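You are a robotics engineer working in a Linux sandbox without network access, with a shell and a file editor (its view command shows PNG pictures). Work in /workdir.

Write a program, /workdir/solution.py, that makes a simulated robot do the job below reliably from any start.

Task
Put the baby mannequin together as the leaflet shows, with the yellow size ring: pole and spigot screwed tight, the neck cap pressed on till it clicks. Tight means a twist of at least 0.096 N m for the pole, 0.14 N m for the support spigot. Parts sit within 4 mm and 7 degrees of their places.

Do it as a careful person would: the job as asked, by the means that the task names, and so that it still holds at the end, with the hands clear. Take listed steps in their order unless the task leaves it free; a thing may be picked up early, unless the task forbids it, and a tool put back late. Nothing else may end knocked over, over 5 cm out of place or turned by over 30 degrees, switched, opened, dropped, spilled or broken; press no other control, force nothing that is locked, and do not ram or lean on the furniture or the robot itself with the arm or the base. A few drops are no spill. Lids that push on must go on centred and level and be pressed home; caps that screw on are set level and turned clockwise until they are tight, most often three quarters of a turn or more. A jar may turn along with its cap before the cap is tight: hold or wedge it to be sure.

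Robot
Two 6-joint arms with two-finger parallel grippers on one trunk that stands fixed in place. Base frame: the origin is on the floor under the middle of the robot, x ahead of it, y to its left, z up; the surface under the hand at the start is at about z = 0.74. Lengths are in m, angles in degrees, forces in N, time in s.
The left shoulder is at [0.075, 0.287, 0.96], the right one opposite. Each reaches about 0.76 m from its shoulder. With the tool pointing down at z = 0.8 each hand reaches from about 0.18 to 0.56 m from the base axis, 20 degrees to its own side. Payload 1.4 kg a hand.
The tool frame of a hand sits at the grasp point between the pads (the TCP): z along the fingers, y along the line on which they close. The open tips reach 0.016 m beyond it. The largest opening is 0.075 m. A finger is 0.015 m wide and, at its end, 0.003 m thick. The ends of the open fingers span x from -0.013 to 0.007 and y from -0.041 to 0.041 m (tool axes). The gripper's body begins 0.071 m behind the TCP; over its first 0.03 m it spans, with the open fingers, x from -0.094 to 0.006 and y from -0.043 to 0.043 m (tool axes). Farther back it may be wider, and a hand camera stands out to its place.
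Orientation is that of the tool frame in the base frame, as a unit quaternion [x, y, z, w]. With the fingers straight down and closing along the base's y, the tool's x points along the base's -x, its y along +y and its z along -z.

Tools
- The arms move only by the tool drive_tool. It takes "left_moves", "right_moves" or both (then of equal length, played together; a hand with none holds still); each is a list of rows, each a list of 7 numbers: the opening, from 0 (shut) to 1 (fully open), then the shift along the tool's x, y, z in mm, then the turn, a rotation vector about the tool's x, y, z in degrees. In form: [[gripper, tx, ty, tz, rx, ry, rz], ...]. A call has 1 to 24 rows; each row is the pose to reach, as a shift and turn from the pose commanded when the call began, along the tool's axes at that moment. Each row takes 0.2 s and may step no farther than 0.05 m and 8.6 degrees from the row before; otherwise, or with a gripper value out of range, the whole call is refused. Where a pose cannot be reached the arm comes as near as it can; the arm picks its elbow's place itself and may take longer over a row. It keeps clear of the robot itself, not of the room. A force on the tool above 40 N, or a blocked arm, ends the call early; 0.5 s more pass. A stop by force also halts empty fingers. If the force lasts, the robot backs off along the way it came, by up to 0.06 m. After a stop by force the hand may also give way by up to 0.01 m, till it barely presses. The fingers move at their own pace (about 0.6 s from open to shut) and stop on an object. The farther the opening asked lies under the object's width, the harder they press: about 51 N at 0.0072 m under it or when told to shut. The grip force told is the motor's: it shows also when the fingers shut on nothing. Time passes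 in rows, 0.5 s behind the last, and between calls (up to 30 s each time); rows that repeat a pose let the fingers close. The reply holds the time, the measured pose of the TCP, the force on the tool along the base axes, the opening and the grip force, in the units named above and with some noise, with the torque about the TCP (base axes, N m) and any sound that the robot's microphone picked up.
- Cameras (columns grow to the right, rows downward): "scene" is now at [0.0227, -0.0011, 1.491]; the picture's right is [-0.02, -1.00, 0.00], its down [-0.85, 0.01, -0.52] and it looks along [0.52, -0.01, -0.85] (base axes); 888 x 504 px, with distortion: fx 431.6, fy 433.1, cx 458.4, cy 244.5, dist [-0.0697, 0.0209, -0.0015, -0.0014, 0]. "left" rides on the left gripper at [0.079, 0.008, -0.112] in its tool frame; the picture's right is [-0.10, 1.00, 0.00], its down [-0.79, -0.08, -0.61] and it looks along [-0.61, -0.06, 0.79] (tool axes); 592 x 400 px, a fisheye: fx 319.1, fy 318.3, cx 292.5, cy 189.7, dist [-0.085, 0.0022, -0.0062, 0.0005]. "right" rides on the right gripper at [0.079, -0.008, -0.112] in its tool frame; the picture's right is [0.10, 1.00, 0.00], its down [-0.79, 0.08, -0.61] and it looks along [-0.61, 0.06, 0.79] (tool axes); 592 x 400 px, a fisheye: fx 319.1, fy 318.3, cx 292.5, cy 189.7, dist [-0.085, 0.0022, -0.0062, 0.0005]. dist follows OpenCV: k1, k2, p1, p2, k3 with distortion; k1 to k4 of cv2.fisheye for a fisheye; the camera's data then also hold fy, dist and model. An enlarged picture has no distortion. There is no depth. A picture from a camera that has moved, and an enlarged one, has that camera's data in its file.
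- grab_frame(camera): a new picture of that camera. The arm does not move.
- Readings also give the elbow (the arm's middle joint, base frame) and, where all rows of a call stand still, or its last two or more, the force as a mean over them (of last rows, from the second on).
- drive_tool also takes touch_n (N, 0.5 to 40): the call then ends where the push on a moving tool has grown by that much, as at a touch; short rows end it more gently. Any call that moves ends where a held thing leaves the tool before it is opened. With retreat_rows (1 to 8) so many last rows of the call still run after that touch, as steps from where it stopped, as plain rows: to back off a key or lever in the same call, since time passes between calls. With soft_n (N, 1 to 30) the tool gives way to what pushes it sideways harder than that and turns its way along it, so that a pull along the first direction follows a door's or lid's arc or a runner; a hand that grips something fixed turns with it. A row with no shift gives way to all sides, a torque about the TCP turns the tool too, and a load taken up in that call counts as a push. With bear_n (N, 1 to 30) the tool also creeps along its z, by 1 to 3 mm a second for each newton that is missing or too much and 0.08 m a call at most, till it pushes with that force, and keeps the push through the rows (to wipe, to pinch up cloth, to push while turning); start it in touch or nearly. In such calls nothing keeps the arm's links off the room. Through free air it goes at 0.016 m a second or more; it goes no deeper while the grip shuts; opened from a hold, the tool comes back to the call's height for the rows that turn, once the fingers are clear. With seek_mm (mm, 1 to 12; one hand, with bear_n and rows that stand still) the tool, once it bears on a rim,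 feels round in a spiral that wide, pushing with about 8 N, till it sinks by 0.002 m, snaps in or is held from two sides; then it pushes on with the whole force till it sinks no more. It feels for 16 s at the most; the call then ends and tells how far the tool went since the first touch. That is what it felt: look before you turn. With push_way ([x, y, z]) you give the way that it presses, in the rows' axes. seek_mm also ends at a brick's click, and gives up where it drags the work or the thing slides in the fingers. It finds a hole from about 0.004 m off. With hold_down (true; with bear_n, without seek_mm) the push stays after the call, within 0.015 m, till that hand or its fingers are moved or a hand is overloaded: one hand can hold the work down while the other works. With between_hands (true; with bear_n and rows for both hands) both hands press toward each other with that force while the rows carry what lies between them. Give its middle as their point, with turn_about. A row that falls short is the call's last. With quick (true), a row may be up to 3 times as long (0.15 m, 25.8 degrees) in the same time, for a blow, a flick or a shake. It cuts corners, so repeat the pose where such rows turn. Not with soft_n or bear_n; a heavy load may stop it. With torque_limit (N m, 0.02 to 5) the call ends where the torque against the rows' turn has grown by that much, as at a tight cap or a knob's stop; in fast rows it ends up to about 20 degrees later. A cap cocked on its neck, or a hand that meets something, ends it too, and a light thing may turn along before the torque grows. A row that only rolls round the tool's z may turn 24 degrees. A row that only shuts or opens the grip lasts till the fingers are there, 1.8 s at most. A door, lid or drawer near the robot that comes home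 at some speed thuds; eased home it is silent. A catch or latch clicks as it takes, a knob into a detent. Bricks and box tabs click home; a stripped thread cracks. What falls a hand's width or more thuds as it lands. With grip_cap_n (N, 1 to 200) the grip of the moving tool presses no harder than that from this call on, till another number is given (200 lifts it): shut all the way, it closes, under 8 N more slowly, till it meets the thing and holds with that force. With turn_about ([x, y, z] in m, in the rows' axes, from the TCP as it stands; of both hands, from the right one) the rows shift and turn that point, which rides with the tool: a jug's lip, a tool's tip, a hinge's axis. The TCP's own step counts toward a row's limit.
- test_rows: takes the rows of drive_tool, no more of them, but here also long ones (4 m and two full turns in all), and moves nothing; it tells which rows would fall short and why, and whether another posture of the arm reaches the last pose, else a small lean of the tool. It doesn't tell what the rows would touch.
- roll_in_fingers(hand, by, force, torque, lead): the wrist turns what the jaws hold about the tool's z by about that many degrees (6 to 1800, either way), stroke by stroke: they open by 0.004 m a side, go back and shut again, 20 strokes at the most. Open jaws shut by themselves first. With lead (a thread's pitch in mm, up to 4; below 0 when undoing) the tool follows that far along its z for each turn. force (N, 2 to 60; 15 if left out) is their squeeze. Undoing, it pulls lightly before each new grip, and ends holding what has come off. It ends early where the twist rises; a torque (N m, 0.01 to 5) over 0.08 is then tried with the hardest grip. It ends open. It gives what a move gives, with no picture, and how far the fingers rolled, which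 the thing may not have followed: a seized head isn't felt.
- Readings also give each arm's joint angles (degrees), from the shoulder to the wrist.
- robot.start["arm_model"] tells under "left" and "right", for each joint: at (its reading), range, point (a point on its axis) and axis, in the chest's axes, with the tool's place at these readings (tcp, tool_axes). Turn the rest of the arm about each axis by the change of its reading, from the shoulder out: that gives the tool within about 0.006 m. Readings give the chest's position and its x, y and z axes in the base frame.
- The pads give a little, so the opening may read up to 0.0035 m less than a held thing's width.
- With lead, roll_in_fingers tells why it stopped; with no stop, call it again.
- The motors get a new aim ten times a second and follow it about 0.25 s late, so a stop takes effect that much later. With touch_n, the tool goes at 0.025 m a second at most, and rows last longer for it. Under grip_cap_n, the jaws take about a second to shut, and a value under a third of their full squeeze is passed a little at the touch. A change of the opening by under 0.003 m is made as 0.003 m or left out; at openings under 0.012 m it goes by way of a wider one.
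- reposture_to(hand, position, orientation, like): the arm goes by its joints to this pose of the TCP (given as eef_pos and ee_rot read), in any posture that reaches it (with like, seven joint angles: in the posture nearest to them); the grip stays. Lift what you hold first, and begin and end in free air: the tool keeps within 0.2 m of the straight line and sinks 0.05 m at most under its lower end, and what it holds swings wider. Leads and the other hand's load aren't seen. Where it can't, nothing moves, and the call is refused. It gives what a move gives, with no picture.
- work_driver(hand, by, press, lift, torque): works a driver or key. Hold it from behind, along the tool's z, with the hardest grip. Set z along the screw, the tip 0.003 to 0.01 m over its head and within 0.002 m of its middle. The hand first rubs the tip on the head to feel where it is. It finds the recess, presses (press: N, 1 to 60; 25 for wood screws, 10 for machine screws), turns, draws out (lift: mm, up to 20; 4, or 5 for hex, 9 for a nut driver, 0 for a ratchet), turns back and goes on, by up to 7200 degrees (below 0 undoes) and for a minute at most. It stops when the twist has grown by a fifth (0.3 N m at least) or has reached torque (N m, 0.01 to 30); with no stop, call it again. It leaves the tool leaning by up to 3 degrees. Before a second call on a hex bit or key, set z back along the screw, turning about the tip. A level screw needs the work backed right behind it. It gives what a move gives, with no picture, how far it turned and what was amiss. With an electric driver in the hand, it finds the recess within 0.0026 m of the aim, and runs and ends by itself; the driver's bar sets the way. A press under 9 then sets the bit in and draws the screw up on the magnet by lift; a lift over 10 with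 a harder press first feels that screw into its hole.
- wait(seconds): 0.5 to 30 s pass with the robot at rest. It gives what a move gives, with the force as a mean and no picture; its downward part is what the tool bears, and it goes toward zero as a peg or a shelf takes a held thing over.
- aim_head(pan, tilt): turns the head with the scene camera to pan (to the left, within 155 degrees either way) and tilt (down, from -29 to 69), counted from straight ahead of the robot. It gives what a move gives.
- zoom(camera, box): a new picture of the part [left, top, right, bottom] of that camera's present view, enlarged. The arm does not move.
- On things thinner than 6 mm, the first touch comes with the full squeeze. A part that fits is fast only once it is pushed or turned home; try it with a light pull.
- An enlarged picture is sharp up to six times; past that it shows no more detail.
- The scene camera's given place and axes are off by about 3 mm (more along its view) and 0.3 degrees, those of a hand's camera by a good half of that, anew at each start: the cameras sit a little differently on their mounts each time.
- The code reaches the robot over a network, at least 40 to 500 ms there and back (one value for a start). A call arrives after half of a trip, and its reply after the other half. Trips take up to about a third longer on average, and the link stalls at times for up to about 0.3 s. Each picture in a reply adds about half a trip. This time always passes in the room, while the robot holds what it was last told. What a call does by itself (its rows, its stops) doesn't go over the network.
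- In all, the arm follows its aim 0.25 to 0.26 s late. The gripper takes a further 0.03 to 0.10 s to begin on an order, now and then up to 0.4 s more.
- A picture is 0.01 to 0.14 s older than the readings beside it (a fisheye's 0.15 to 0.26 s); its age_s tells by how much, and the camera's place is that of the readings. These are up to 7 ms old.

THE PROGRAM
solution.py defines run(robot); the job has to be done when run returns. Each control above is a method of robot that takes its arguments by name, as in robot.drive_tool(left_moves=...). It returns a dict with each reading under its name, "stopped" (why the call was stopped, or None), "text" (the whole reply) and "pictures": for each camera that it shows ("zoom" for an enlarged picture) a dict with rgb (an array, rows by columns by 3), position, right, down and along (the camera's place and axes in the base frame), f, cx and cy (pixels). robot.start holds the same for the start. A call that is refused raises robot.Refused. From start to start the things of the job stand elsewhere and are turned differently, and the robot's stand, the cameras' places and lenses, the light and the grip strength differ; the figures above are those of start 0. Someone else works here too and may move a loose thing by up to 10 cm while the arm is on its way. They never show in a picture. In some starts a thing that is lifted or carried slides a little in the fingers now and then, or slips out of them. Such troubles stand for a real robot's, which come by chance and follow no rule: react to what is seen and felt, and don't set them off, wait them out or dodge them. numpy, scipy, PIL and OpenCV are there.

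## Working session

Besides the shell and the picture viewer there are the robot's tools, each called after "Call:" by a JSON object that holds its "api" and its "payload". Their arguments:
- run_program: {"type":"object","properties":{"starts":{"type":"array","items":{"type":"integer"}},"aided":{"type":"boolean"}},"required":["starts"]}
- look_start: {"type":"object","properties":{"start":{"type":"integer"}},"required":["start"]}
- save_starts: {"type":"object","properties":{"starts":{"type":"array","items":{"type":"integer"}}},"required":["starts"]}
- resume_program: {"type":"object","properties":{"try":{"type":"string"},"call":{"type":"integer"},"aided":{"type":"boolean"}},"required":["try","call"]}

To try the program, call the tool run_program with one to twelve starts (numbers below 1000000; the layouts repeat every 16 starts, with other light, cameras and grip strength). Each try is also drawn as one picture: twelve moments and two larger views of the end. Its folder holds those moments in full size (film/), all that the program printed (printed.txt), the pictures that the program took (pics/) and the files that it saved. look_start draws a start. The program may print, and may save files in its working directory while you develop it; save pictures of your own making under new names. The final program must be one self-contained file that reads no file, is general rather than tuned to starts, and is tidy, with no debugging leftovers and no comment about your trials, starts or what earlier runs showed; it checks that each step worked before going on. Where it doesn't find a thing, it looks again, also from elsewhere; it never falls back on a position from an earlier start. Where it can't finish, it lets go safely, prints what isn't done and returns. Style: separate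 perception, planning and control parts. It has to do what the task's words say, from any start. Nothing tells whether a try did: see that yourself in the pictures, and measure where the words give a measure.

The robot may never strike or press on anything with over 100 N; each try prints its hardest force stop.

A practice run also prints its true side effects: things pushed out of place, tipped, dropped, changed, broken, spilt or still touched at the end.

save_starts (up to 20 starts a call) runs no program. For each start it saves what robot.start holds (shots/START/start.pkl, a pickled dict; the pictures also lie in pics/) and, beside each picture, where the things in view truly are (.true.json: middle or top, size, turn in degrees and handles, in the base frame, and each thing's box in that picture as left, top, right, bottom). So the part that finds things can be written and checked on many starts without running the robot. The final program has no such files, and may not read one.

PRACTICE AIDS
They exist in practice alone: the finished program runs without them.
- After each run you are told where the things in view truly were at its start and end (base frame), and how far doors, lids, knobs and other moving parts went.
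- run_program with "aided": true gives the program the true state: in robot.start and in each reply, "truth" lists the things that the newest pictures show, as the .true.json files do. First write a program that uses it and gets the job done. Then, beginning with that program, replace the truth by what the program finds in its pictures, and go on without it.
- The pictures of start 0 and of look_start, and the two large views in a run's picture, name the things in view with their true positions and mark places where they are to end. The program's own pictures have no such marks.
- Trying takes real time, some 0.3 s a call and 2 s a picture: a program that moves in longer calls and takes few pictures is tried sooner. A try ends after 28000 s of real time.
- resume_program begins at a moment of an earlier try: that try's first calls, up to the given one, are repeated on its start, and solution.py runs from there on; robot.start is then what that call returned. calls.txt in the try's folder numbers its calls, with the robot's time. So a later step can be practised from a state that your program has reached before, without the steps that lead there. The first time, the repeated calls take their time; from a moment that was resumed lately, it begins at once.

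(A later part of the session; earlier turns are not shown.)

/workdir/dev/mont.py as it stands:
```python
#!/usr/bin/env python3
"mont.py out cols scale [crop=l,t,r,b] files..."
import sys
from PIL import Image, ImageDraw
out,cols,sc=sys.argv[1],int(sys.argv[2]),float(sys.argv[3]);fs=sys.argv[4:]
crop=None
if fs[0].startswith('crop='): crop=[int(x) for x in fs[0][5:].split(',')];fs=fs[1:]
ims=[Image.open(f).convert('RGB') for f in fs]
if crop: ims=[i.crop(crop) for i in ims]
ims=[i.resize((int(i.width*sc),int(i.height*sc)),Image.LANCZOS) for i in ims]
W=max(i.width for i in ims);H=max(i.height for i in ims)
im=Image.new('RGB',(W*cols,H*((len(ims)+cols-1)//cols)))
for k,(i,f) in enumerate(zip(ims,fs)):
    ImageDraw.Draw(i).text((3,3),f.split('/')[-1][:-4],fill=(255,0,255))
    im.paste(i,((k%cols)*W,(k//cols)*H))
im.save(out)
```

```bash
cd /workdir; cat src/46_find.py
```

```text
# ======================================================================================
# Perception: finding the things
# ======================================================================================

# For each material, the range of warmth, brightness and greenness in which it shows, the table's being zero.
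LOOKS = np.array([[(-0.15, 0.14), (-1.3, 0.6), (-0.1, 0.1)], [(0.41, 0.68), (-1.2, 0.9), (-0.04, 0.12)],
                  [(0.93, 1.8), (-1.2, 0.5), (-0.12, 0.14)], [(0.7, 2.6), (-1.2, 0.8), (0.17, 0.9)],
                  [(-1.2, -0.21), (-1.6, 0.2), (-0.25, 0.02)], [(0.7, 1.0), (-0.7, 0.6), (-0.04, 0.15)],
                  [(0.15, 0.42), (-3, -0.15), (-0.08, 0.05)], [(0.14, 0.41), (-1.3, 1.2), (-0.06, 0.05)],
                  [(0.27, 0.48), (-0.3, 0.9), (-0.05, 0.05)], [(9, 9), (9, 9), (9, 9)]], np.float32)
BLUR = np.array([0.07, 0.25, 0.04], np.float32)
# How far glare widens these ranges downward and upward.
GLARE = np.array([(0.2, 0, 0), (0, 0, 0.1)], np.float32)
# How much less warm each material may look in deep shade.
SHADE = np.outer([0, 0.16, 0, 0, 0, 0, 0.06, 0, 0, 0], (1, 0, 0)).astype(np.float32)
# How well a spot counts as explained by each material, whatever it looks like.
CREDIT = np.array([0, 0.4, 0.4, 0.4, 0.4, 0.4, 0.4, 0.6, 0.9, 0.75])


def disc(cells):
    return cv2.getStructuringElement(cv2.MORPH_ELLIPSE, (int(cells) | 1,) * 2)


class Table:
    """A map of the table's top: how far in from its edge each spot is, and where clutter lies."""
    CELL, SIZE, CORNER = 0.004, (350, 500), np.array([0.0, -1.0])

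    def __init__(self, view):
        spots = np.moveaxis(np.indices(self.SIZE), 0, -1) * self.CELL + self.CORNER
        self.points = np.dstack([spots, np.full(self.SIZE, TABLE_Z)])
        tones = view.sample(view.project(self.points))[..., :3]
        middle = (np.abs(spots - (0.55, 0)) < (0.2, 0.45)).all(-1)
        plain = (np.abs(tones - np.median(tones[middle], 0)) < (0.13, 0.7, 0.06)).all(-1).astype(np.uint8)
        _, patches, sizes, _ = cv2.connectedComponentsWithStats(cv2.morphologyEx(plain, cv2.MORPH_OPEN, disc(7)))
        large = (patches > 0) & (sizes[patches, cv2.CC_STAT_AREA] * self.CELL ** 2 > 0.008)
        top = cv2.fillConvexPoly(np.zeros_like(plain), cv2.convexHull(cv2.findNonZero(large.astype(np.uint8))), 1)
        self.inside = self.CELL * np.subtract(*(cv2.distanceTransform(m, cv2.DIST_L2, 5) for m in (top, 1 - top)))
        self.clutter = np.zeros(self.SIZE, bool)

    def index(self, points):
        cells = ((points[..., :2] - self.CORNER) / self.CELL).round().astype(int)
        return tuple(np.moveaxis(cells.clip(0, np.array(self.SIZE) - 1), -1, 0))

    def mark_clutter(self, evidence):
        """Takes for clutter the unknown patches in a view that are wider than any small part."""
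        spots, shown = evidence.spots(self.points)
        strange = shown & np.isinf(evidence.depth[spots]) & (evidence.likeness[spots, TABLE] < 0.4)
        cores = cv2.erode((strange | (self.inside < 0.01)).astype(np.uint8), disc(0.1 / self.CELL))
        self.clutter = cv2.dilate(cores & (self.inside > 0.02), disc(0.13 / self.CELL)) > 0

    def relief(self, bodies, highest=0.02):
        """The height of the table and of the things on it, as far as these are flat."""
        heights = np.full(self.SIZE, TABLE_Z)
        for body in bodies:
            if body.name in FLAT or highest > 0.02:
                points = apply(body.world(), cloud(body.shape))
                points = points[points[:, 2] < TABLE_Z + highest]
                np.maximum.at(heights, self.index(points), points[:, 2])
        return heights

    def unknown_heights(self):
        """How high things of unknown shape may reach: on the clutter and beside the table."""
        beside = (self.inside < 0.02) & (self.points[..., 0] > self.points[self.inside > 0, 0].min() + 0.09)
        return np.where(beside & (self.inside < -0.01), TABLE_Z + 0.12, (self.clutter | beside) * (TABLE_Z + 0.04))

    def spare(self, bodies):
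        """How far each spot is from these things, from the clutter and from the edge."""
        free = (self.relief(bodies, 1.0) == TABLE_Z) & ~self.clutter
        return np.minimum(self.CELL * cv2.distanceTransform(free.astype(np.uint8), cv2.DIST_L2, 5), self.inside + 0.01)

    def hideouts(self, search):
        """Points of the table where a thing may lie that a search has not found."""
        unknown = (self.inside > 0.01) & ~self.clutter & (self.relief(search.known, 1.0) == TABLE_Z)
        for evidence in search.evidence:
            spots, shown = evidence.spots(self.points)
            unknown &= ~(shown & np.isinf(evidence.depth[spots]) & (evidence.likeness[spots, TABLE] > 0.6))
        unknown = cv2.erode((unknown & (self.points[..., 0] < 0.78)).astype(np.uint8), disc(3)) > 0
        return self.points[unknown] + UP * 0.01


class Evidence:
    """What each spot of a view looks like, and how well the things known so far explain it."""

    def __init__(self, view, table, known):
        self.view, self.eye, self.step = view, view.eye(), max(2, int(view.f[0] / 450))
        self.size = view.size // self.step
        whole = view.tones[:self.size[1] * self.step, :self.size[0] * self.step]
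        tones = cv2.resize(whole, self.size.tolist(), interpolation=cv2.INTER_AREA).reshape(-1, 4)
        pixels = np.indices(self.size[::-1])[::-1].reshape(2, -1).T * self.step + (self.step - 1) / 2
        self.rays = view.rays(pixels)
        self.ground = self.eye + self.rays * ((TABLE_Z - self.eye[2]) / np.minimum(self.rays[:, 2:], -1e-3))
        cells = table.index(self.ground)
        self.on_table = (table.inside[cells] > 0.006) & ~table.clutter[cells] & view.shows(pixels)
        self.depth, self.material = np.full(len(pixels), np.inf), np.where(self.on_table, TABLE, OTHER)
        for body in view.screens + list(known):
            self.add(body)
        bare = tones[self.material == TABLE, :3] if (self.material == TABLE).any() else tones[:, :3]
        glare, tones = tones[:, 3:], tones[:, :3] - np.median(bare, 0)
        shade = (tones[:, 1:2] / -0.7).clip(0, 1)
        margins = (np.minimum(tones - low + glare * GLARE[0] + shade * cooling, high - tones + glare * GLARE[1])
                   for (low, high), cooling in zip(LOOKS.transpose(0, 2, 1), SHADE))
        self.likeness = np.stack([(margin / BLUR + 0.5).clip(0, 1).prod(1) for margin in margins], 1)

    def add(self, body):
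        back = inv(body.world())
        depth, face = body.shape.cast(apply(back, self.eye), self.rays @ back[:3, :3].T)
        nearer = depth < self.depth
        self.depth[nearer], self.material[nearer] = depth[nearer], body.shape.material[face[nearer]]

    def spots(self, points):
        pixels = self.view.project(points)
        shown = self.view.shows(pixels, self.step)
        column, row = np.moveaxis((pixels * shown[..., None] + 0.5).astype(int) // self.step, -1, 0)
        return row * self.size[0] + column, shown

    def surplus(self, spots, material):
        """How much better a material would explain these spots than what is thought to be there."""
        present = self.material[spots]
        return self.likeness[spots, material] - np.maximum(self.likeness[spots, present], CREDIT[present])

    def weigh(self, points, areas, material):
        """For each set of points, the area by which they explain the view better, and the area that shows."""
        (spots, shown), depth = self.spots(points), norm(points - self.eye)
        areas = (((self.eye - points) * areas).sum(-1) / depth).clip(0) * (shown & (depth < self.depth[spots]))
        return (areas * self.surplus(spots, material)).sum(1), areas.sum(1)


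@functools.cache
def sample_of(shape, count=220):
    """Points on the outside of a shape, their areas as vectors, and their materials; the shape shows an area of 1."""
    points, faces = shape.surface(count)
    seen = np.zeros(count, bool)
    for way in unit(np.array(list(itertools.product((-1, 0.1, 1), repeat=3)))):
        eye = shape.centre + way
        seen |= shape.cast(eye, unit(points - eye))[0] > norm(points - eye) - 1e-4
    return points[seen], shape.normals[faces[seen]] * 4 / seen.sum(), shape.material[faces[seen]]


# A guess after its fit: its rank, the share of its outline that was found, the area it explains, and if that will do.
Offer = namedtuple("Offer", "worth support gain convincing body")


class Search:
    """Looks in some views for things that the known ones do not explain."""

    def __init__(self, views, table, known):
        self.views, self.table, self.known = views, table, list(known)
        self.evidence = [Evidence(view, table, known) for view in views]
        self.random, self.rejected = np.random.default_rng(len(views)), []

    def weigh(self, shape, T):
        if len(T) > 200:
            return np.concatenate([self.weigh(shape, part) for part in np.array_split(T, len(T) // 200 + 1)], 1)
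        points, areas, material = sample_of(shape)
        points, areas = (a @ np.swapaxes(T[:, :3, :3], 1, 2) for a in (points, areas))
        return np.sum([e.weigh(points + T[:, None, :3, 3], areas, material) for e in self.evidence], 0)

    def _settle(self, shape, R, middles, relief, eyes):
        """Poses with these axes that slide along their lines of sight till they rest on something."""
        spokes = (sample_of(shape)[0] - shape.centre).astype(np.float32) @ np.swapaxes(R, 1, 2).astype(np.float32)
        for _ in range(2):
            points = middles[:, None].astype(np.float32) + spokes
            clearance = (points[..., 2] - relief[self.table.index(points)]).min(1)
            middles = middles - (middles - eyes) * (clearance / (middles - eyes)[:, 2])[:, None]
        return poses(R, middles - R @ shape.centre)

    def _seeds(self, shape, count):
        """Points at table level, and the eyes that see the shape's main colour there."""
        material, rows = np.bincount(shape.material, shape.areas).argmax(), []
        for e in self.evidence:
            spots = np.flatnonzero(e.on_table & (e.ground[:, 0] < 0.95))
            spots = spots[e.surplus(spots, material) > 0.45]
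            rows.append(np.c_[e.ground[spots], np.tile(e.eye, (len(spots), 1))])
        rows = np.concatenate(rows)
        return np.hsplit(self.random.choice(rows, count) if len(rows) else rows, 2)

    def _likelihood(self, name, T):
        """How likely a thing is to rest in these poses: on the table, low, and not where it was sought in vain."""
        shape = SHAPES[name]
        middles = T[:, :3, :3] @ shape.centre + T[:, :3, 3]
        raised = (middles[:, 2] - apply(RESTS[name][0], shape.centre)[2]).clip(0) / shape.radius
        vain = np.reshape([o.body.middle() for o in self.rejected if o.body.name == name and o.support < 0.35], (-1, 3))
        barren = (cdist(middles, vain) < 1.2 * shape.radius).any(1)
        return (self.table.inside[self.table.index(middles)] > -0.008) / (1 + 0.25 * raised + 2 * barren)

    @staticmethod
    def _distinct(name, T, worth, count, apart):
        """The best poses, but none that differs little from a better one, and not all at one place."""
        shape, ways, R = SHAPES[name], SYMMETRY.get(name, 0), T[:, :3, :3]
        facing = R[:, :, 0] if ways == 1 else (R[:, :, 0, None] * R[:, None, :, 0]).reshape(-1, 9) * (ways > 0)
        marks = np.c_[(R @ shape.centre + T[:, :3, 3]) / shape.radius, R[:, :, 2], facing]
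        worth, keep = worth.copy(), []
        while worth.max() > 0 and len(keep) < count:
            keep.append(worth.argmax())
            gaps = marks - marks[keep[-1]]
            worth *= (norm(gaps) > apart) * np.where(norm(gaps[:, :3]) < 1.5, 1 - 1.2 / count, 1)
        return keep

    def guesses(self, name, tilted):
        """The poses that explain the most: as the thing usually rests, or tilted anyhow."""
        shape, random = SHAPES[name], self.random
        relief = cv2.erode(self.table.relief(self.known), disc(3))
        middles, eyes = self._seeds(shape, 3000 if tilted else 1500)
        scatter = random.normal(0, 0.5 * shape.radius, middles.shape) * random.random((len(middles), 1))
        middles = middles + scatter * (1, 1, 0)
        rests = random.choice(np.array(RESTS[name])[:, :3, :3], len(middles))
        R = rotations(UP, random.uniform(0, 2 * np.pi, len(middles))) @ rests
        if tilted and len(R):
            R[::2] = Rotation.random(len(R[::2]), random).as_matrix()
            R[1::8] = rotations(UP, random.uniform(0, 2 * np.pi, len(R[1::8])))
        T, worth = np.zeros((0, 4, 4)), np.zeros(0)
        for size, count in zip(np.geomspace(1, 0.05, 20), np.geomspace(200, 30, 20)):
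            if not len(R):
                return []
            tries = self._settle(shape, R, middles, relief, eyes)
            T, worth = np.r_[T, tries], np.r_[worth, self.weigh(shape, tries)[0] * self._likelihood(name, tries)]
            keep = self._distinct(name, T, worth, count, (0.2 if tilted else 0.03) + size / 2)
            T, worth, eyes, copies = T[keep], worth[keep], self.evidence[0].eye, np.repeat(T[keep], 6, 0)
            turns = random.normal(0, 0.4 * size, (len(copies), 3)) * (tilted, tilted, 1)
            R = rotations(EX, turns[:, 0]) @ rotations(EY, turns[:, 1]) @ rotations(UP, turns[:, 2]) @ copies[:, :3, :3]
            middles = copies[:, :3, :3] @ shape.centre + copies[:, :3, 3]
            middles[:, :2] += random.normal(0, 0.3 * size * shape.radius, (len(R), 2))
        keep = self._distinct(name, T, worth, *((12, 0.5) if tilted else (6, 0.06)))
        return [T[k] for k in keep if worth[k] > 0.4 * worth.max()]

    def judge(self, name, T, tilted):
        """Fits a guess to the edges: how good it then is, and the thing."""
        body = Body(name, SHAPES[name], T)
        if tilted:
            body.loosen((4, 4, 2), 8)
        else:
            body.T[2, 3] = TABLE_Z
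            body.loosen((8, 8, 0.2), (0.1, 0.1, 10))
        fit = Fit(self.views, [body], [Prior(body, body.spread)], self.known, max(4 * MM, 0.12 * body.shape.radius), 70)
        body.surface()
        body.spread = fit.spread_of(body) + body.slack() / 16
        gain, shown = self.weigh(body.shape, body.T[None])[:, 0] + 1e-9
        mark(body, fit.support()[0], gain / shown, shown)
        support, likelihood = fit.support()[0], self._likelihood(name, body.T[None])[0]
        enough = 0.3 * min(len(self.views), 3) if tilted else 0.06
        convincing = gain > 0.2 * shown and (gain > enough or support > 0.75 and shown > 0.8)
        return Offer(convincing * support ** 2 * gain / shown ** 0.5 * likelihood, support, gain, convincing, body)

    def gather(self, names, least=0.55):
        """Finds a thing for each name, the surest first, and gives the names that are left."""
        names, failures = list(names), 0
        while names and failures < 3:
            offers, left = [], len(names)
            for name in dict.fromkeys(names):
                tilted = failures > 0 or name in LYING
                offers += [self.judge(name, T, tilted) for T in self.guesses(name, tilted)]
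            passed = set()
            for _, support, gain, convincing, body in sorted(offers, key=lambda offer: -offer.worth):
                if convincing and support > least and body.name in names and body.name not in passed:
                    passed.add(body.name)
                    if self.weigh(body.shape, body.T[None])[0, 0] > 0.75 * gain:
                        names.remove(body.name)
                        self.add(body)
            failures, self.rejected = (failures + 1, self.rejected + offers) if len(names) == left else (0, [])
        return names

    def suspects(self):
        """Points on those rejected guesses that deserve a closer look."""
        offers = sorted(self.rejected, key=lambda offer: -offer.support * offer.gain.clip(0) ** 0.25)[:3]
        return np.reshape([point for o in offers if o.support > 0.35
                           for point in apply(o.body.T, sample_of(o.body.shape)[0][::8])], (-1, 3))

    def add(self, body):
        self.known.append(body)
        for evidence in self.evidence:
            evidence.add(body)
```

```bash
cd /workdir; cat src/70_skills.py
```

```text
class Screwing:
    """Turns a part that stands on its thread, stroke by stroke, till it is tight."""
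    OPENING, BEARING = 0.044, 4.0

    def __init__(self, drive, body, first, last):
        self.cell, self.hand, self.drive, self.body = drive.cell, drive.hand, drive, body
        self.first, self.last, self.foot = first, last, body.chain()[-1]
        self.needed, height = THREADS[body.name]
        self.level = apply(body.world(), UP * height)[2] - 2 * MM

    def tool(self, azimuth, rise=0.0):
        return pose(leaning(azimuth, 0), (*self.foot.world()[:2, 3], self.level + rise))

    def azimuth(self):
        middle = (self.first + self.last) / 2
        return middle + wrap(yaw_of(self.hand.tool.T) + np.pi - middle)

    def twist(self, by):
        """Turns the tool clockwise about the thread, bearing down meanwhile; gives the torque it meets."""
        hand, drive, T = self.hand, self.drive, self.hand.tool.T
        angles = np.linspace(0, -by, int(by / (7 * DEG)) + 2)
        postures = np.array([hand.solve(turn(UP * a, self.foot.world()[:3, 3]) @ T) for a in angles])
        bearing = [hand.linkage.jacobian(q)[2] * -self.BEARING / drive.STIFFNESS for q in postures[1:]]
        aims = drive.led(postures)[0] + bearing
        return drive.command([*aims, aims[-1]])[hand.name + "_torque"][2]

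    def take(self):
        """Shuts the fingers on the part at the stroke's beginning."""
        hand, drive = self.hand, self.drive
        self.foot.unsettle(0.5)
        self.cell.confirm([self.cell.view(hand)], [self.foot], [hand], 3 * MM)
        drive.reach(self.tool(self.first), within=4 * MM)
        drive.trim(self.tool(self.first, hand.tool.T[2, 3] - self.level), within=1.5 * MM, tries=3)
        drive.set_grip(0, grip_cap_n=200)
        if hand.width < 0.012:
            raise Trouble(f"the {self.body.name} is not between the fingers")

    def run(self):
        drive, torques, turned, tight = self.drive, [], 0.0, False
        while turned < (TURNS + 2.5) * 2 * np.pi and not tight:
            self.take()
            count = int((self.first - self.last) / (50 * DEG)) + 1
            for left in range(count, 0, -1):
                before = self.azimuth()
                torques.append(self.twist((before - self.last) / left))
                turned += before - self.azimuth()
                tight = len(torques) > 8 and min(torques[-3:]) > np.median(torques[:-3]) + self.needed + 0.02
                if tight:
                    break
            note("  stroke", turned / 2 / np.pi, np.array(torques[-(count - left + 1):]), self.hand.width / MM, truth(self.cell, self.body), truth(self.cell, self.foot))
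            drive.relax()
            drive.set_grip(self.OPENING)
            if not tight:
                drive.follow([self.hand.solve(self.tool(a)) for a in np.linspace(self.azimuth(), self.first, 20)], 0.04)
        drive.glide(UP * 0.025)
        return tight


# ======================================================================================
# Control: handling the parts
# ======================================================================================

class Handling:
    """Takes, carries, passes and sets down parts."""
    PARKED = np.array([-62, 4, 96, 78, 90, 0]) * DEG

    def __init__(self, cell, planner):
        self.cell, self.planner = cell, planner
        self.drives = {hand: Drive(cell, hand) for hand in cell.hands}

    def travel_to(self, hand, actual):
        drive = self.drives[hand]
        way = Route(self.planner.room(hand), actual, drive.grip * OPEN).find()
        drive.follow([hand.reading(q) for q in way], 0.028 if hand.load else 0.04)

    def travel(self, hand, T):
        self.travel_to(hand, hand.solve(T) + hand.bias(hand.solve(T)))

    def parked(self, hand):
        return np.abs(hand.q - self.PARKED).max() < 8 * DEG

    def park(self, *hands):
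        for hand in hands:
            if not self.parked(hand):
                self.travel_to(hand, self.PARKED + hand.bias(self.PARKED))

    def retreat(self, hand, move, free=True):
        """Moves a hand straight out, this way as far as there is room for that."""
        self.drives[hand].glide(self.planner.room(hand).way_out(move, hand.width), free=free)

    def back_off(self, hand, by=Grasps.BACKS[-1]):
        self.retreat(hand, hand.tool.T[:3, 2] * -by)

    def lift(self, hand):
        """Takes a load straight up off its host, or else up from where it lies."""
        height = self.planner.lift(hand.load)
        if height:
            self.drives[hand].glide(UP * height, 0.005, free=False)
        else:
            self.retreat(hand, UP * 0.04, free=False)

    def look_at_load(self, hand):
        hand.load.unsettle()
        self.cell.confirm(self.cell.views_of(hand.load, hand), [hand.load], [hand])

    def grip(self, hold, body):
        """Shuts the fingers on a part, which then moves with them."""
        hand, drive = hold.hand, self.drives[hold.hand]
        T = body.world() @ hold.T
        drive.trim(T, within=1.2 * MM)
        note("  trimmed", twist(inv(T) @ hand.tool.T) * 1e3)
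        if norm((T - hand.tool.T)[:3, 3]) > 9 * MM:
            self.back_off(hand)
            raise Trouble(f"the fingers do not get to the {body.name}")
        drive.set_grip(0, grip_cap_n=200)
        note("  width", hand.width / MM, hold.width / MM)
        if not -8 * MM < hand.width - hold.width < 4 * MM:
            drive.set_grip(hold.span + 2 * Grasps.SPARE)
            self.back_off(hand)
            raise Trouble(f"the fingers have missed the {body.name}")
        body.join(hand.tool)
        body.T = body.T @ hold.T @ inv(hold.shut)
        body.T = shift(-EY * apply(body.T, hold.shut[:3, 3])[1]) @ body.T
        hand.load = body

    def pick(self, hold, body):
        """Takes a part and lifts it, unless a close look shows it to lie much otherwise than was thought."""
        cell, hand, drive = self.cell, hold.hand, self.drives[hold.hand]
        expected = body.world() @ hold.T
        self.park(cell.other(hand))
        self.planner.tried.append((hand, expected))
        drive.grip = self.planner.opening(hold, body) / OPEN
        self.travel(hand, expected @ shift(UP * -Grasps.BACKS[-1]))
        body.unsettle(0.5)
        views = cell.views_of(body, hand)
        if body.name in LYING:
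            cell.observe(views, [], [hand])
            if cell.reconsider(body, views + [cell.view(hand, body.middle(), 3 * body.shape.radius)]):
                return
        cell.confirm(views, [body], [hand])
        if norm((body.world() @ hold.T - expected)[:3, 3]) > 8 * MM or not self.planner.feasible(hold, body):
            return
        drive.line(body.world() @ hold.T @ shift(UP * -0.02))
        cell.confirm(cell.views_of(body, hand), [body], [hand], 3 * MM)
        drive.line(body.world() @ hold.T)
        self.grip(hold, body)
        self.lift(hand)
        self.look_at_load(hand)

    def release(self, hand, parent=None):
        """Lets the load go and backs off; takes hold of it again if it comes along."""
        cell, drive, body = self.cell, self.drives[hand], hand.load
        held, width = body.T, hand.width + 2 * MM
        opening = self.planner.opening(Hold(hand, inv(held), width), body)
        body.join(parent)
        hand.load = None
        drive.relax()
        drive.set_grip(opening)
        self.back_off(hand)
        at_fingers = [shift(EY * side * (hand.width - width) / 2) @ held for side in (1, -1)]
        if cell.clings(body, hand, at_fingers, cell.view(hand)):
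            drive.set_grip(0)
            if hand.width > 4 * MM:
                body.parent, body.T, hand.load = hand.tool, held, body
                raise Trouble(f"the {body.name} has come along with the fingers")

    def lower_to_table(self, hand, goal):
        """Sets the load down from just above this pose, and lets it go."""
        body, drive = hand.load, self.drives[hand]
        if norm(apply(body.world() - goal, body.shape.centre)[:2]) > 5 * MM:
            drive.line(shift(UP * 0.035) @ goal @ inv(body.T))
        drive.reach(shift(UP * 5 * MM) @ goal @ inv(body.T), within=4 * MM)
        for _ in range(3):
            down = UP * (TABLE_Z - 2 * MM - body.lowest())
            drive.push(apply(body.T, body.shape.centre), -1.5 * UP, [shift(down) @ hand.tool.T])
            if body.lowest() < TABLE_Z + 1.5 * MM:
                break
        drive.relax()
        note("  put down", twist(inv(goal) @ body.world()) * 1e3)
        self.release(hand)
        if body.name not in LYING and body.T[2, 2] > np.cos(15 * DEG):
            body.T = pose(rot(swing(body.T[:3, 2], UP)) @ body.T[:3, :3], (*body.T[:2, 3], TABLE_Z))
        body.spread = 2 * body.slack()

    def put_down(self, hand, goal):
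        body = hand.load
        self.travel(hand, shift(UP * 0.04) @ goal @ inv(body.T))
        self.look_at_load(hand)
        self.lower_to_table(hand, goal)
        self.cell.confirm(self.cell.views_of(body, hand), [body], [hand], 7 * MM)

    def hand_over(self, hold, body):
        cell, taker, giver = self.cell, hold.hand, self.cell.other(hold.hand)
        place = self.planner.meeting(Hold(giver, inv(body.T), giver.width), hold, self.planner.rooms([body]))
        self.park(taker)
        self.travel(giver, place @ inv(body.T))
        self.look_at_load(giver)
        self.drives[taker].grip = 1.0
        self.travel(taker, body.world() @ hold.T @ shift(UP * -0.06))
        for back in (0.025, 0):
            cell.confirm([cell.view(giver), *cell.views_of(body, taker)], [body], cell.hands)
            self.drives[taker].line(body.world() @ hold.T @ shift(UP * -back))
        self.grip(hold, body)
        giver.load = None
        self.drives[giver].set_grip(OPEN)
        self.back_off(giver, 0.06)
        self.park(giver)
        self.look_at_load(taker)

    def shove(self, nudge, body):
        """Pushes a part along the table with shut fingers, or presses on a ring and draws it."""
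        cell, hand, drive = self.cell, nudge.hand, self.drives[nudge.hand]
        self.park(cell.other(hand))
        drive.grip, start = 0.0, shift(UP * 6 * MM * nudge.on_top - body.middle()) @ nudge.tool
        self.travel(hand, shift(body.middle()) @ start @ shift(UP * -Grasps.BACKS[-1]))
        for back in (0.015, 0):
            cell.confirm(cell.views_of(body, hand), [body], [hand])
            drive.line(shift(body.middle()) @ start @ shift(UP * -back))
        start = shift(body.middle()) @ start
        drive.trim(start, Nudge.TIP, 2 * MM, 5)
        if nudge.on_top:
            drive.push(Nudge.TIP, -2 * UP, [shift(UP * -8 * MM) @ start])
        for t in np.linspace(0, 1, int(norm(nudge.move) / 0.03) + 2)[1:]:
            T = shift(nudge.move * t) @ start
            if nudge.on_top:
                drive.push(Nudge.TIP, -2.5 * UP, [shift(UP * (hand.tool.T - T)[2, 3]) @ T], 3 * MM)
            else:
                drive.line(T, 0.005, free=False)
        body.T = shift(nudge.move - unit(nudge.move) * 6 * MM) @ body.T
        drive.glide(UP * 0.012 - hand.tool.T[:3, 2] * 0.012, free=False)
        self.back_off(hand, 0.03)
        body.unsettle(3)
        cell.confirm(cell.views_of(body, hand), [body], [hand], 10 * MM)

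    def fetch(self, body, goals, rise=0.04, exact=True, depth=0):
        """Gets a part into a hand that can take it to one of the goal poses; gives that hand and pose."""
        cell, planner = self.cell, self.planner
        for _ in range(14):
            hand = cell.holder_of(body)
            hindrance = None if hand or depth > 1 else planner.hindrance(body)
            if hindrance:
                self.set_aside(hindrance, body.middle(), depth + 1)
                continue
            plan = planner.plan(body, goals, rise, exact)
            planned(cell, body, plan)
            if plan.goal is None:
                way = None if hand else next(filter(None, (find(body) for find in planner.last_resorts(body))), None)
                if way is None:
                    break
                (self.pick if isinstance(way, Hold) else self.shove)(way, body)
            elif not hand:
                self.pick(plan.holds[0], body)
            elif len(plan.holds) > 1:
                self.hand_over(plan.holds[1], body)
            elif plan.final:
                return hand, plan.goal
            else:
                self.put_down(hand, plan.goal)
        raise Trouble(f"found no way to handle the {body.name}")

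    def set_aside(self, body, away=None, depth=0):
        """Moves a part to a free place where it can be taken well when it is its turn."""
        note("set aside", body.name)
        places, rooms = self.planner.free_places(body, 6, away), self.planner.later_rooms(body)
        handy = [T for T in places if self.planner.effort(body, rooms, T) < 2.5]
        self.put_down(*self.fetch(body, handy or places, exact=False, depth=depth))

    def unload(self, hand):
        """Sets down whatever a hand holds, even if it is not sure how that sits in the fingers."""
        body = hand.load
        body.unsettle(2)
        self.cell.observe(self.cell.views_of(body, hand), [body], [hand], 8 * MM)
        if self.planner.lift(body) > 0.01 or body.lowest() < TABLE_Z + 0.01:
            self.lift(hand)
        goal = self.planner.landing_place(hand)
        self.travel(hand, shift(UP * 0.04) @ goal @ inv(body.T))
        self.lower_to_table(hand, goal)

    def recover(self, hand):
        """Leaves a hand empty and parked."""
        drive = self.drives[hand]
        drive.relax()
        if hand.load:
            self.unload(hand)
        else:
            if hand.width > 4 * MM and drive.grip == 0:
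                drive.set_grip(hand.width + Grasps.SPARE)
            if self.planner.room(hand).gap(hand.actual(), tool_balls(hand.width)) < 0.015:
                self.back_off(hand)
        self.park(hand)
```

```bash
cd /workdir; cat src/52_grasps.py src/53_joints.py | cut -c1-130; sed -n 1,45p src/15_parts.py
```

```text
# ======================================================================================
# Planning: how the parts can lie and be held
# ======================================================================================

def spins(count):
    return poses(rotations(UP, np.arange(count) * 2 * np.pi / count), np.zeros(3))


CORNER = np.array([FINGER[-1, 2], 0, FINGER[-1, 0]]) * MM


class Grasps:
    """Tool poses in a part's frame, each with its width and cost, and the part's symmetry."""
    SPARE = 10 * MM
    BACKS = np.array([0, 0.015, 0.045])

    def __init__(self, name, symmetry, rows):
        tree = cKDTree(cloud(SHAPES[name]))

        def fits(T, width, _):
            tool = tool_balls(width + self.SPARE)
            centres = apply(T, tool[:, :3] - self.BACKS[:, None, None] * UP)
            return (tree.query(centres, distance_upper_bound=0.04)[0] - tool[:, 3]).min() > MM

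        self.T, self.width, self.cost = (np.array(column) for column in zip(*[r for r in rows if fits(*r)]))
        self.opening = np.minimum(self.width + self.SPARE, OPEN)
        self.spins = spins(symmetry)

    def including(self, T, width):
        """The same with one more grasp at the end."""
        more = copy.copy(self)
        more.T, more.width, more.cost = np.r_[self.T, [T]], np.r_[self.width, width], np.r_[self.cost, 0]
        more.opening = np.minimum(more.width + self.SPARE, OPEN)
        return more


def grasp(azimuth, tilt, point, beyond, width, cost, sideways=False, at=np.eye(4)):
    """The fingers lean so about a point of the part, and end so far below it or beside it (mm)."""
    R = leaning(azimuth * DEG, tilt * DEG)
    way = (np.sign(tilt) * heading(azimuth * DEG) if sideways else -UP) @ R
    depth = ((FINGER[-3:, 1:3] * way[0] + FINGER[-3:, :1] * way[2]).max() + way[0] - beyond) / way[2]
    T = at @ pose(R, np.array(point) * MM) @ shift((MM, 0, -np.clip(depth, 3, 14) * MM))
    return T, width * MM, cost


def round_grasps(width, height, beyond, tilts, azimuths=(0,)):
    return [grasp(azimuth, tilt, (0, 0, height), beyond, width, (tilt / 60) ** 2)
            for azimuth in azimuths for tilt in tilts]


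def far_grasps(width, height, shorts, tilts=(41, 44, 47, 50, 53)):
    """For a part at arm's length: the fingers' lower corners at this height, and so far short of its middle."""
    return [(pose(leaning(0, tilt * DEG), np.array([-short, 0, height]) * MM) @ shift(-CORNER), width * MM,
             (tilt / 60) ** 2 + 1 + max(short + 2, 0) / 4) for tilt in tilts for short in shorts]


def side_grasps(width, height, sizes, cost=0.0):
    return [grasp(0, tilt, (0, 0, height), beyond, width, ((size - 45) / 60) ** 2 + cost + shallow, True)
            for size in sizes for tilt in (size, -size) for beyond, shallow in ((width / 2 - 2, 0), (4, 1))]


def rod_grasps(width, length, butt):
    """From the top or the side near the top end; else by the butt, or between the two ends."""
    across = [pose(rot(EX * way * np.pi / 2), UP * length / 2 * MM) for way in (1, -1)]
    return (round_grasps(width, 38, 12, (0, 15, 30))
            + side_grasps(width, 36, (45, 52, 60, 70, 80, 90, 100, 110, 120, 135))
            + side_grasps(butt, 12, (45, 60, 90, 120, 135), 1.0)
            + [(T @ shift((MM, 0, -depth * MM)), length * MM, 2.0 + depth / 20)
               for T in across for depth in (10, 12.5)])


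def tenon_grasps(z):
    return [grasp(azimuth, tilt, (0, 0, z + 13), 9.5, width, (tilt / 70) ** 2)
            for azimuth, width in ((0, 28), (90, 50)) for tilt in range(-60, 61, 5)]


def limb_grasps():
    rows = []
    for z, cost in ((19, 2), (10, 1), (-10, 0), (-40, 0), (-70, 0), (-92, 1)):
        x, a, b = (np.interp(z, LIMB[:, 3], column) for column in LIMB[:, :3].T)
        at = pose(rot(EY * -15 * DEG), (x * MM, 0, z * MM))
        rows += [grasp(roll, tilt, (0, 0, 0), beyond, 2 * np.hypot(a * np.sin(roll * DEG), b * np.cos(roll * DEG)),
                       ((size - 90) / 70) ** 2 + cost + shallow, True, at)
                 for roll in range(0, 360, 15) for size in range(36, 145, 18) for tilt in (size, -size)
                 for beyond, shallow in ((9, 0), (4, 1.5))]
    return rows


GRASPS = {name: Grasps(name, symmetry, rows) for name, symmetry, rows in (
    ("foot", 24, round_grasps(23.6, 19, 7, range(-30, 46, 15))),
    ("cover", 24, round_grasps(54, 7, 5.5, (-45, -30, -15, 0, 15, 30, 38)) + far_grasps(54, 2, (-2, 4, 9))),
    ("yellow", 24, round_grasps(34, 11, 7.5, (-45, -30, -15, 0, 15, 30, 38, 45)) + far_grasps(34, 6, (-2, 3, 7))),
    ("pole", 24, rod_grasps(18, 66, 18)),
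    ("spigot", 24, rod_grasps(20, 54, 26.8)),
    ("hip", 2, tenon_grasps(110.3)),
    ("waist", 2, tenon_grasps(70.3)),
    ("chest", 2, round_grasps(29.8, 127, 9, range(-60, 66, 5), range(0, 180, 15))),
    ("arm", 1, limb_grasps()),
    ("neck", 24, round_grasps(54, 22, 11, range(-60, 66, 5)) + far_grasps(54, 22, (-2, 4, 9), range(44, 60, 3))),
    ("cap", 24, round_grasps(22.5, 21.5, 8.5, range(-60, 66, 5)) + far_grasps(22.5, 16, (0, 4), range(44, 60, 3))))}
GRASPS["blue"] = GRASPS["yellow"]


# ======================================================================================
# Planning: how the parts go together
# ======================================================================================

class Joint:
    """A part goes straight down onto its host: heights in mm, in the host's frame.

    mouth is where the two first meet, lip the height of that spot on the part, seat the height
    of the part's origin when it is home, and bite how deep it must be to count as entered.
    """

    def __init__(self, host, mouth, seat, bite, within, lip=0.0, ways=0, force=4.0, aside=0.0, hook=(0, 0)):
        self.host, self.ways, self.force = host, ways, force
        self.tilt, self.offset = hook[0] * DEG, hook[1] * MM
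        self.bite, self.within = bite * MM, within * MM
        self.lip = np.array([0, 0, lip]) * MM
        self.seat = shift(np.array([aside, 0, seat]) * MM)
        self.travel = (mouth - seat - lip) * MM
        self.rise = self.travel + (lip + 20) * MM


JOINTS = {
    "cover": Joint("foot", 22, 10, 4, 0.5, hook=(9, 1.8)),
    "pole": Joint("foot", 33, 27, 3, 0.4, force=2.5),
    "yellow": Joint("pole", 55, 0, 4, 0.5, force=2.5, hook=(10, 1.8)),
    "spigot": Joint("pole", 66, 60, 3, 0.4, force=2.5),
    "hip": Joint("spigot", 54, -20, 7, 0.8, lip=40),
    "waist": Joint("hip", 134.3, 110.3, 7, 0.8, ways=2),
    "chest": Joint("waist", 94.3, 70.3, 7, 0.8, ways=2),
    "arm": Joint("chest", 85, 54, 7, 0.3, ways=2, aside=76.3, force=6, hook=(-7, 2.0)),
    "neck": Joint("chest", 137, 115.3, 6.5, 0.7),
    "cap": Joint("neck", 43, 34, 2.5, 0.4),
}
ORDER = tuple(JOINTS)
# For the screwed parts: the twist that counts as tight (N m), and the height at which they are turned.
THREADS = {"pole": (0.096, 42 * MM), "spigot": (0.14, 13 * MM)}
PITCH, TURNS = 1.25 * MM, 4


def seats(name, host):
    """The poses in which a part is home on its host; the hip is to face the robot."""
    T = host.world() @ (spins(2) if name == "arm" else spins(1)) @ JOINTS[name].seat
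    return poses(rot(UP * np.pi / 2), T[:, :3, 3]) if name == "hip" else T


def ring(material, sections, sides=32):
    return loft(material, sections + sections[:1], sides)


def torso(sections):
    return rod(CREAM, sections, sides=48, power=2.4)


def tenon(z):
    return block(WOOD, [(25, 14, z), (25, 14, z + 19.7), (22.1, 11.1, z + 24)])


def slots(x, top):
    """The two upright T-slots on opposite sides, their back faces at a distance x."""
    walls = []
    for at in (np.eye(4), turn(UP * np.pi)):
        walls += [box(STEEL, (x - 3, x), (-14, 14), (top - 35, top), at),
                  box(STEEL, (x, x + 7.9), (-14, 14), (top - 35, top - 31), at)]
        for side in (1, -1):
            walls += [box(STEEL, (x, x + 7.9), sorted((side * 8.5, side * 14)), (top - 31, top), at),
                      box(STEEL, (x + 5, x + 7.9), sorted((side * 4.5, side * 8.5)), (top - 31, top), at)]
    return walls


# The sections of a mannequin arm: offset from the tab's face, half length, half width, height.
LIMB = np.array([(59.8, 15.5, 16.9, -106.5), (55.2, 18.9, 19.8, -89), (41.9, 22.3, 23.2, -39.4),
                 (31.4, 24.2, 25.2, -1), (29.1, 22.5, 23.9, 17.5), (25.1, 17.2, 20.1, 30.2),
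                 (18.6, 9, 11.7, 38.7)])


def limb():
    material, rings = rod(CREAM, LIMB[:, 1:].tolist(), sides=24)
    rings[:, :, 0] += np.r_[LIMB[0, 0], LIMB[:, 0], LIMB[-1, 0]][:, None] * MM
    return material, rings


def stud(z, top):
    return rod(STEEL, [(3.9, z), (3.9, top - 1.6), (3.05, top)], sides=16)


SHAPES = {
    "foot": Shape(rod(BLACK, [(85, 0), (85, 8.5), (83.8, 10)], sides=64),
                  rod(STEEL, [(11.8, 10), (11.8, 22)]), stud(22, 33)),
```

```bash
cd /workdir; python dev/mont.py /tmp/m.png 2 1.0 runs/041_start130/pics/060_left.png runs/041_start130/pics/061_zoom.png runs/041_start130/pics/063_left.png runs/041_start130/pics/064_zoom.png
```

```text
(no output)
```

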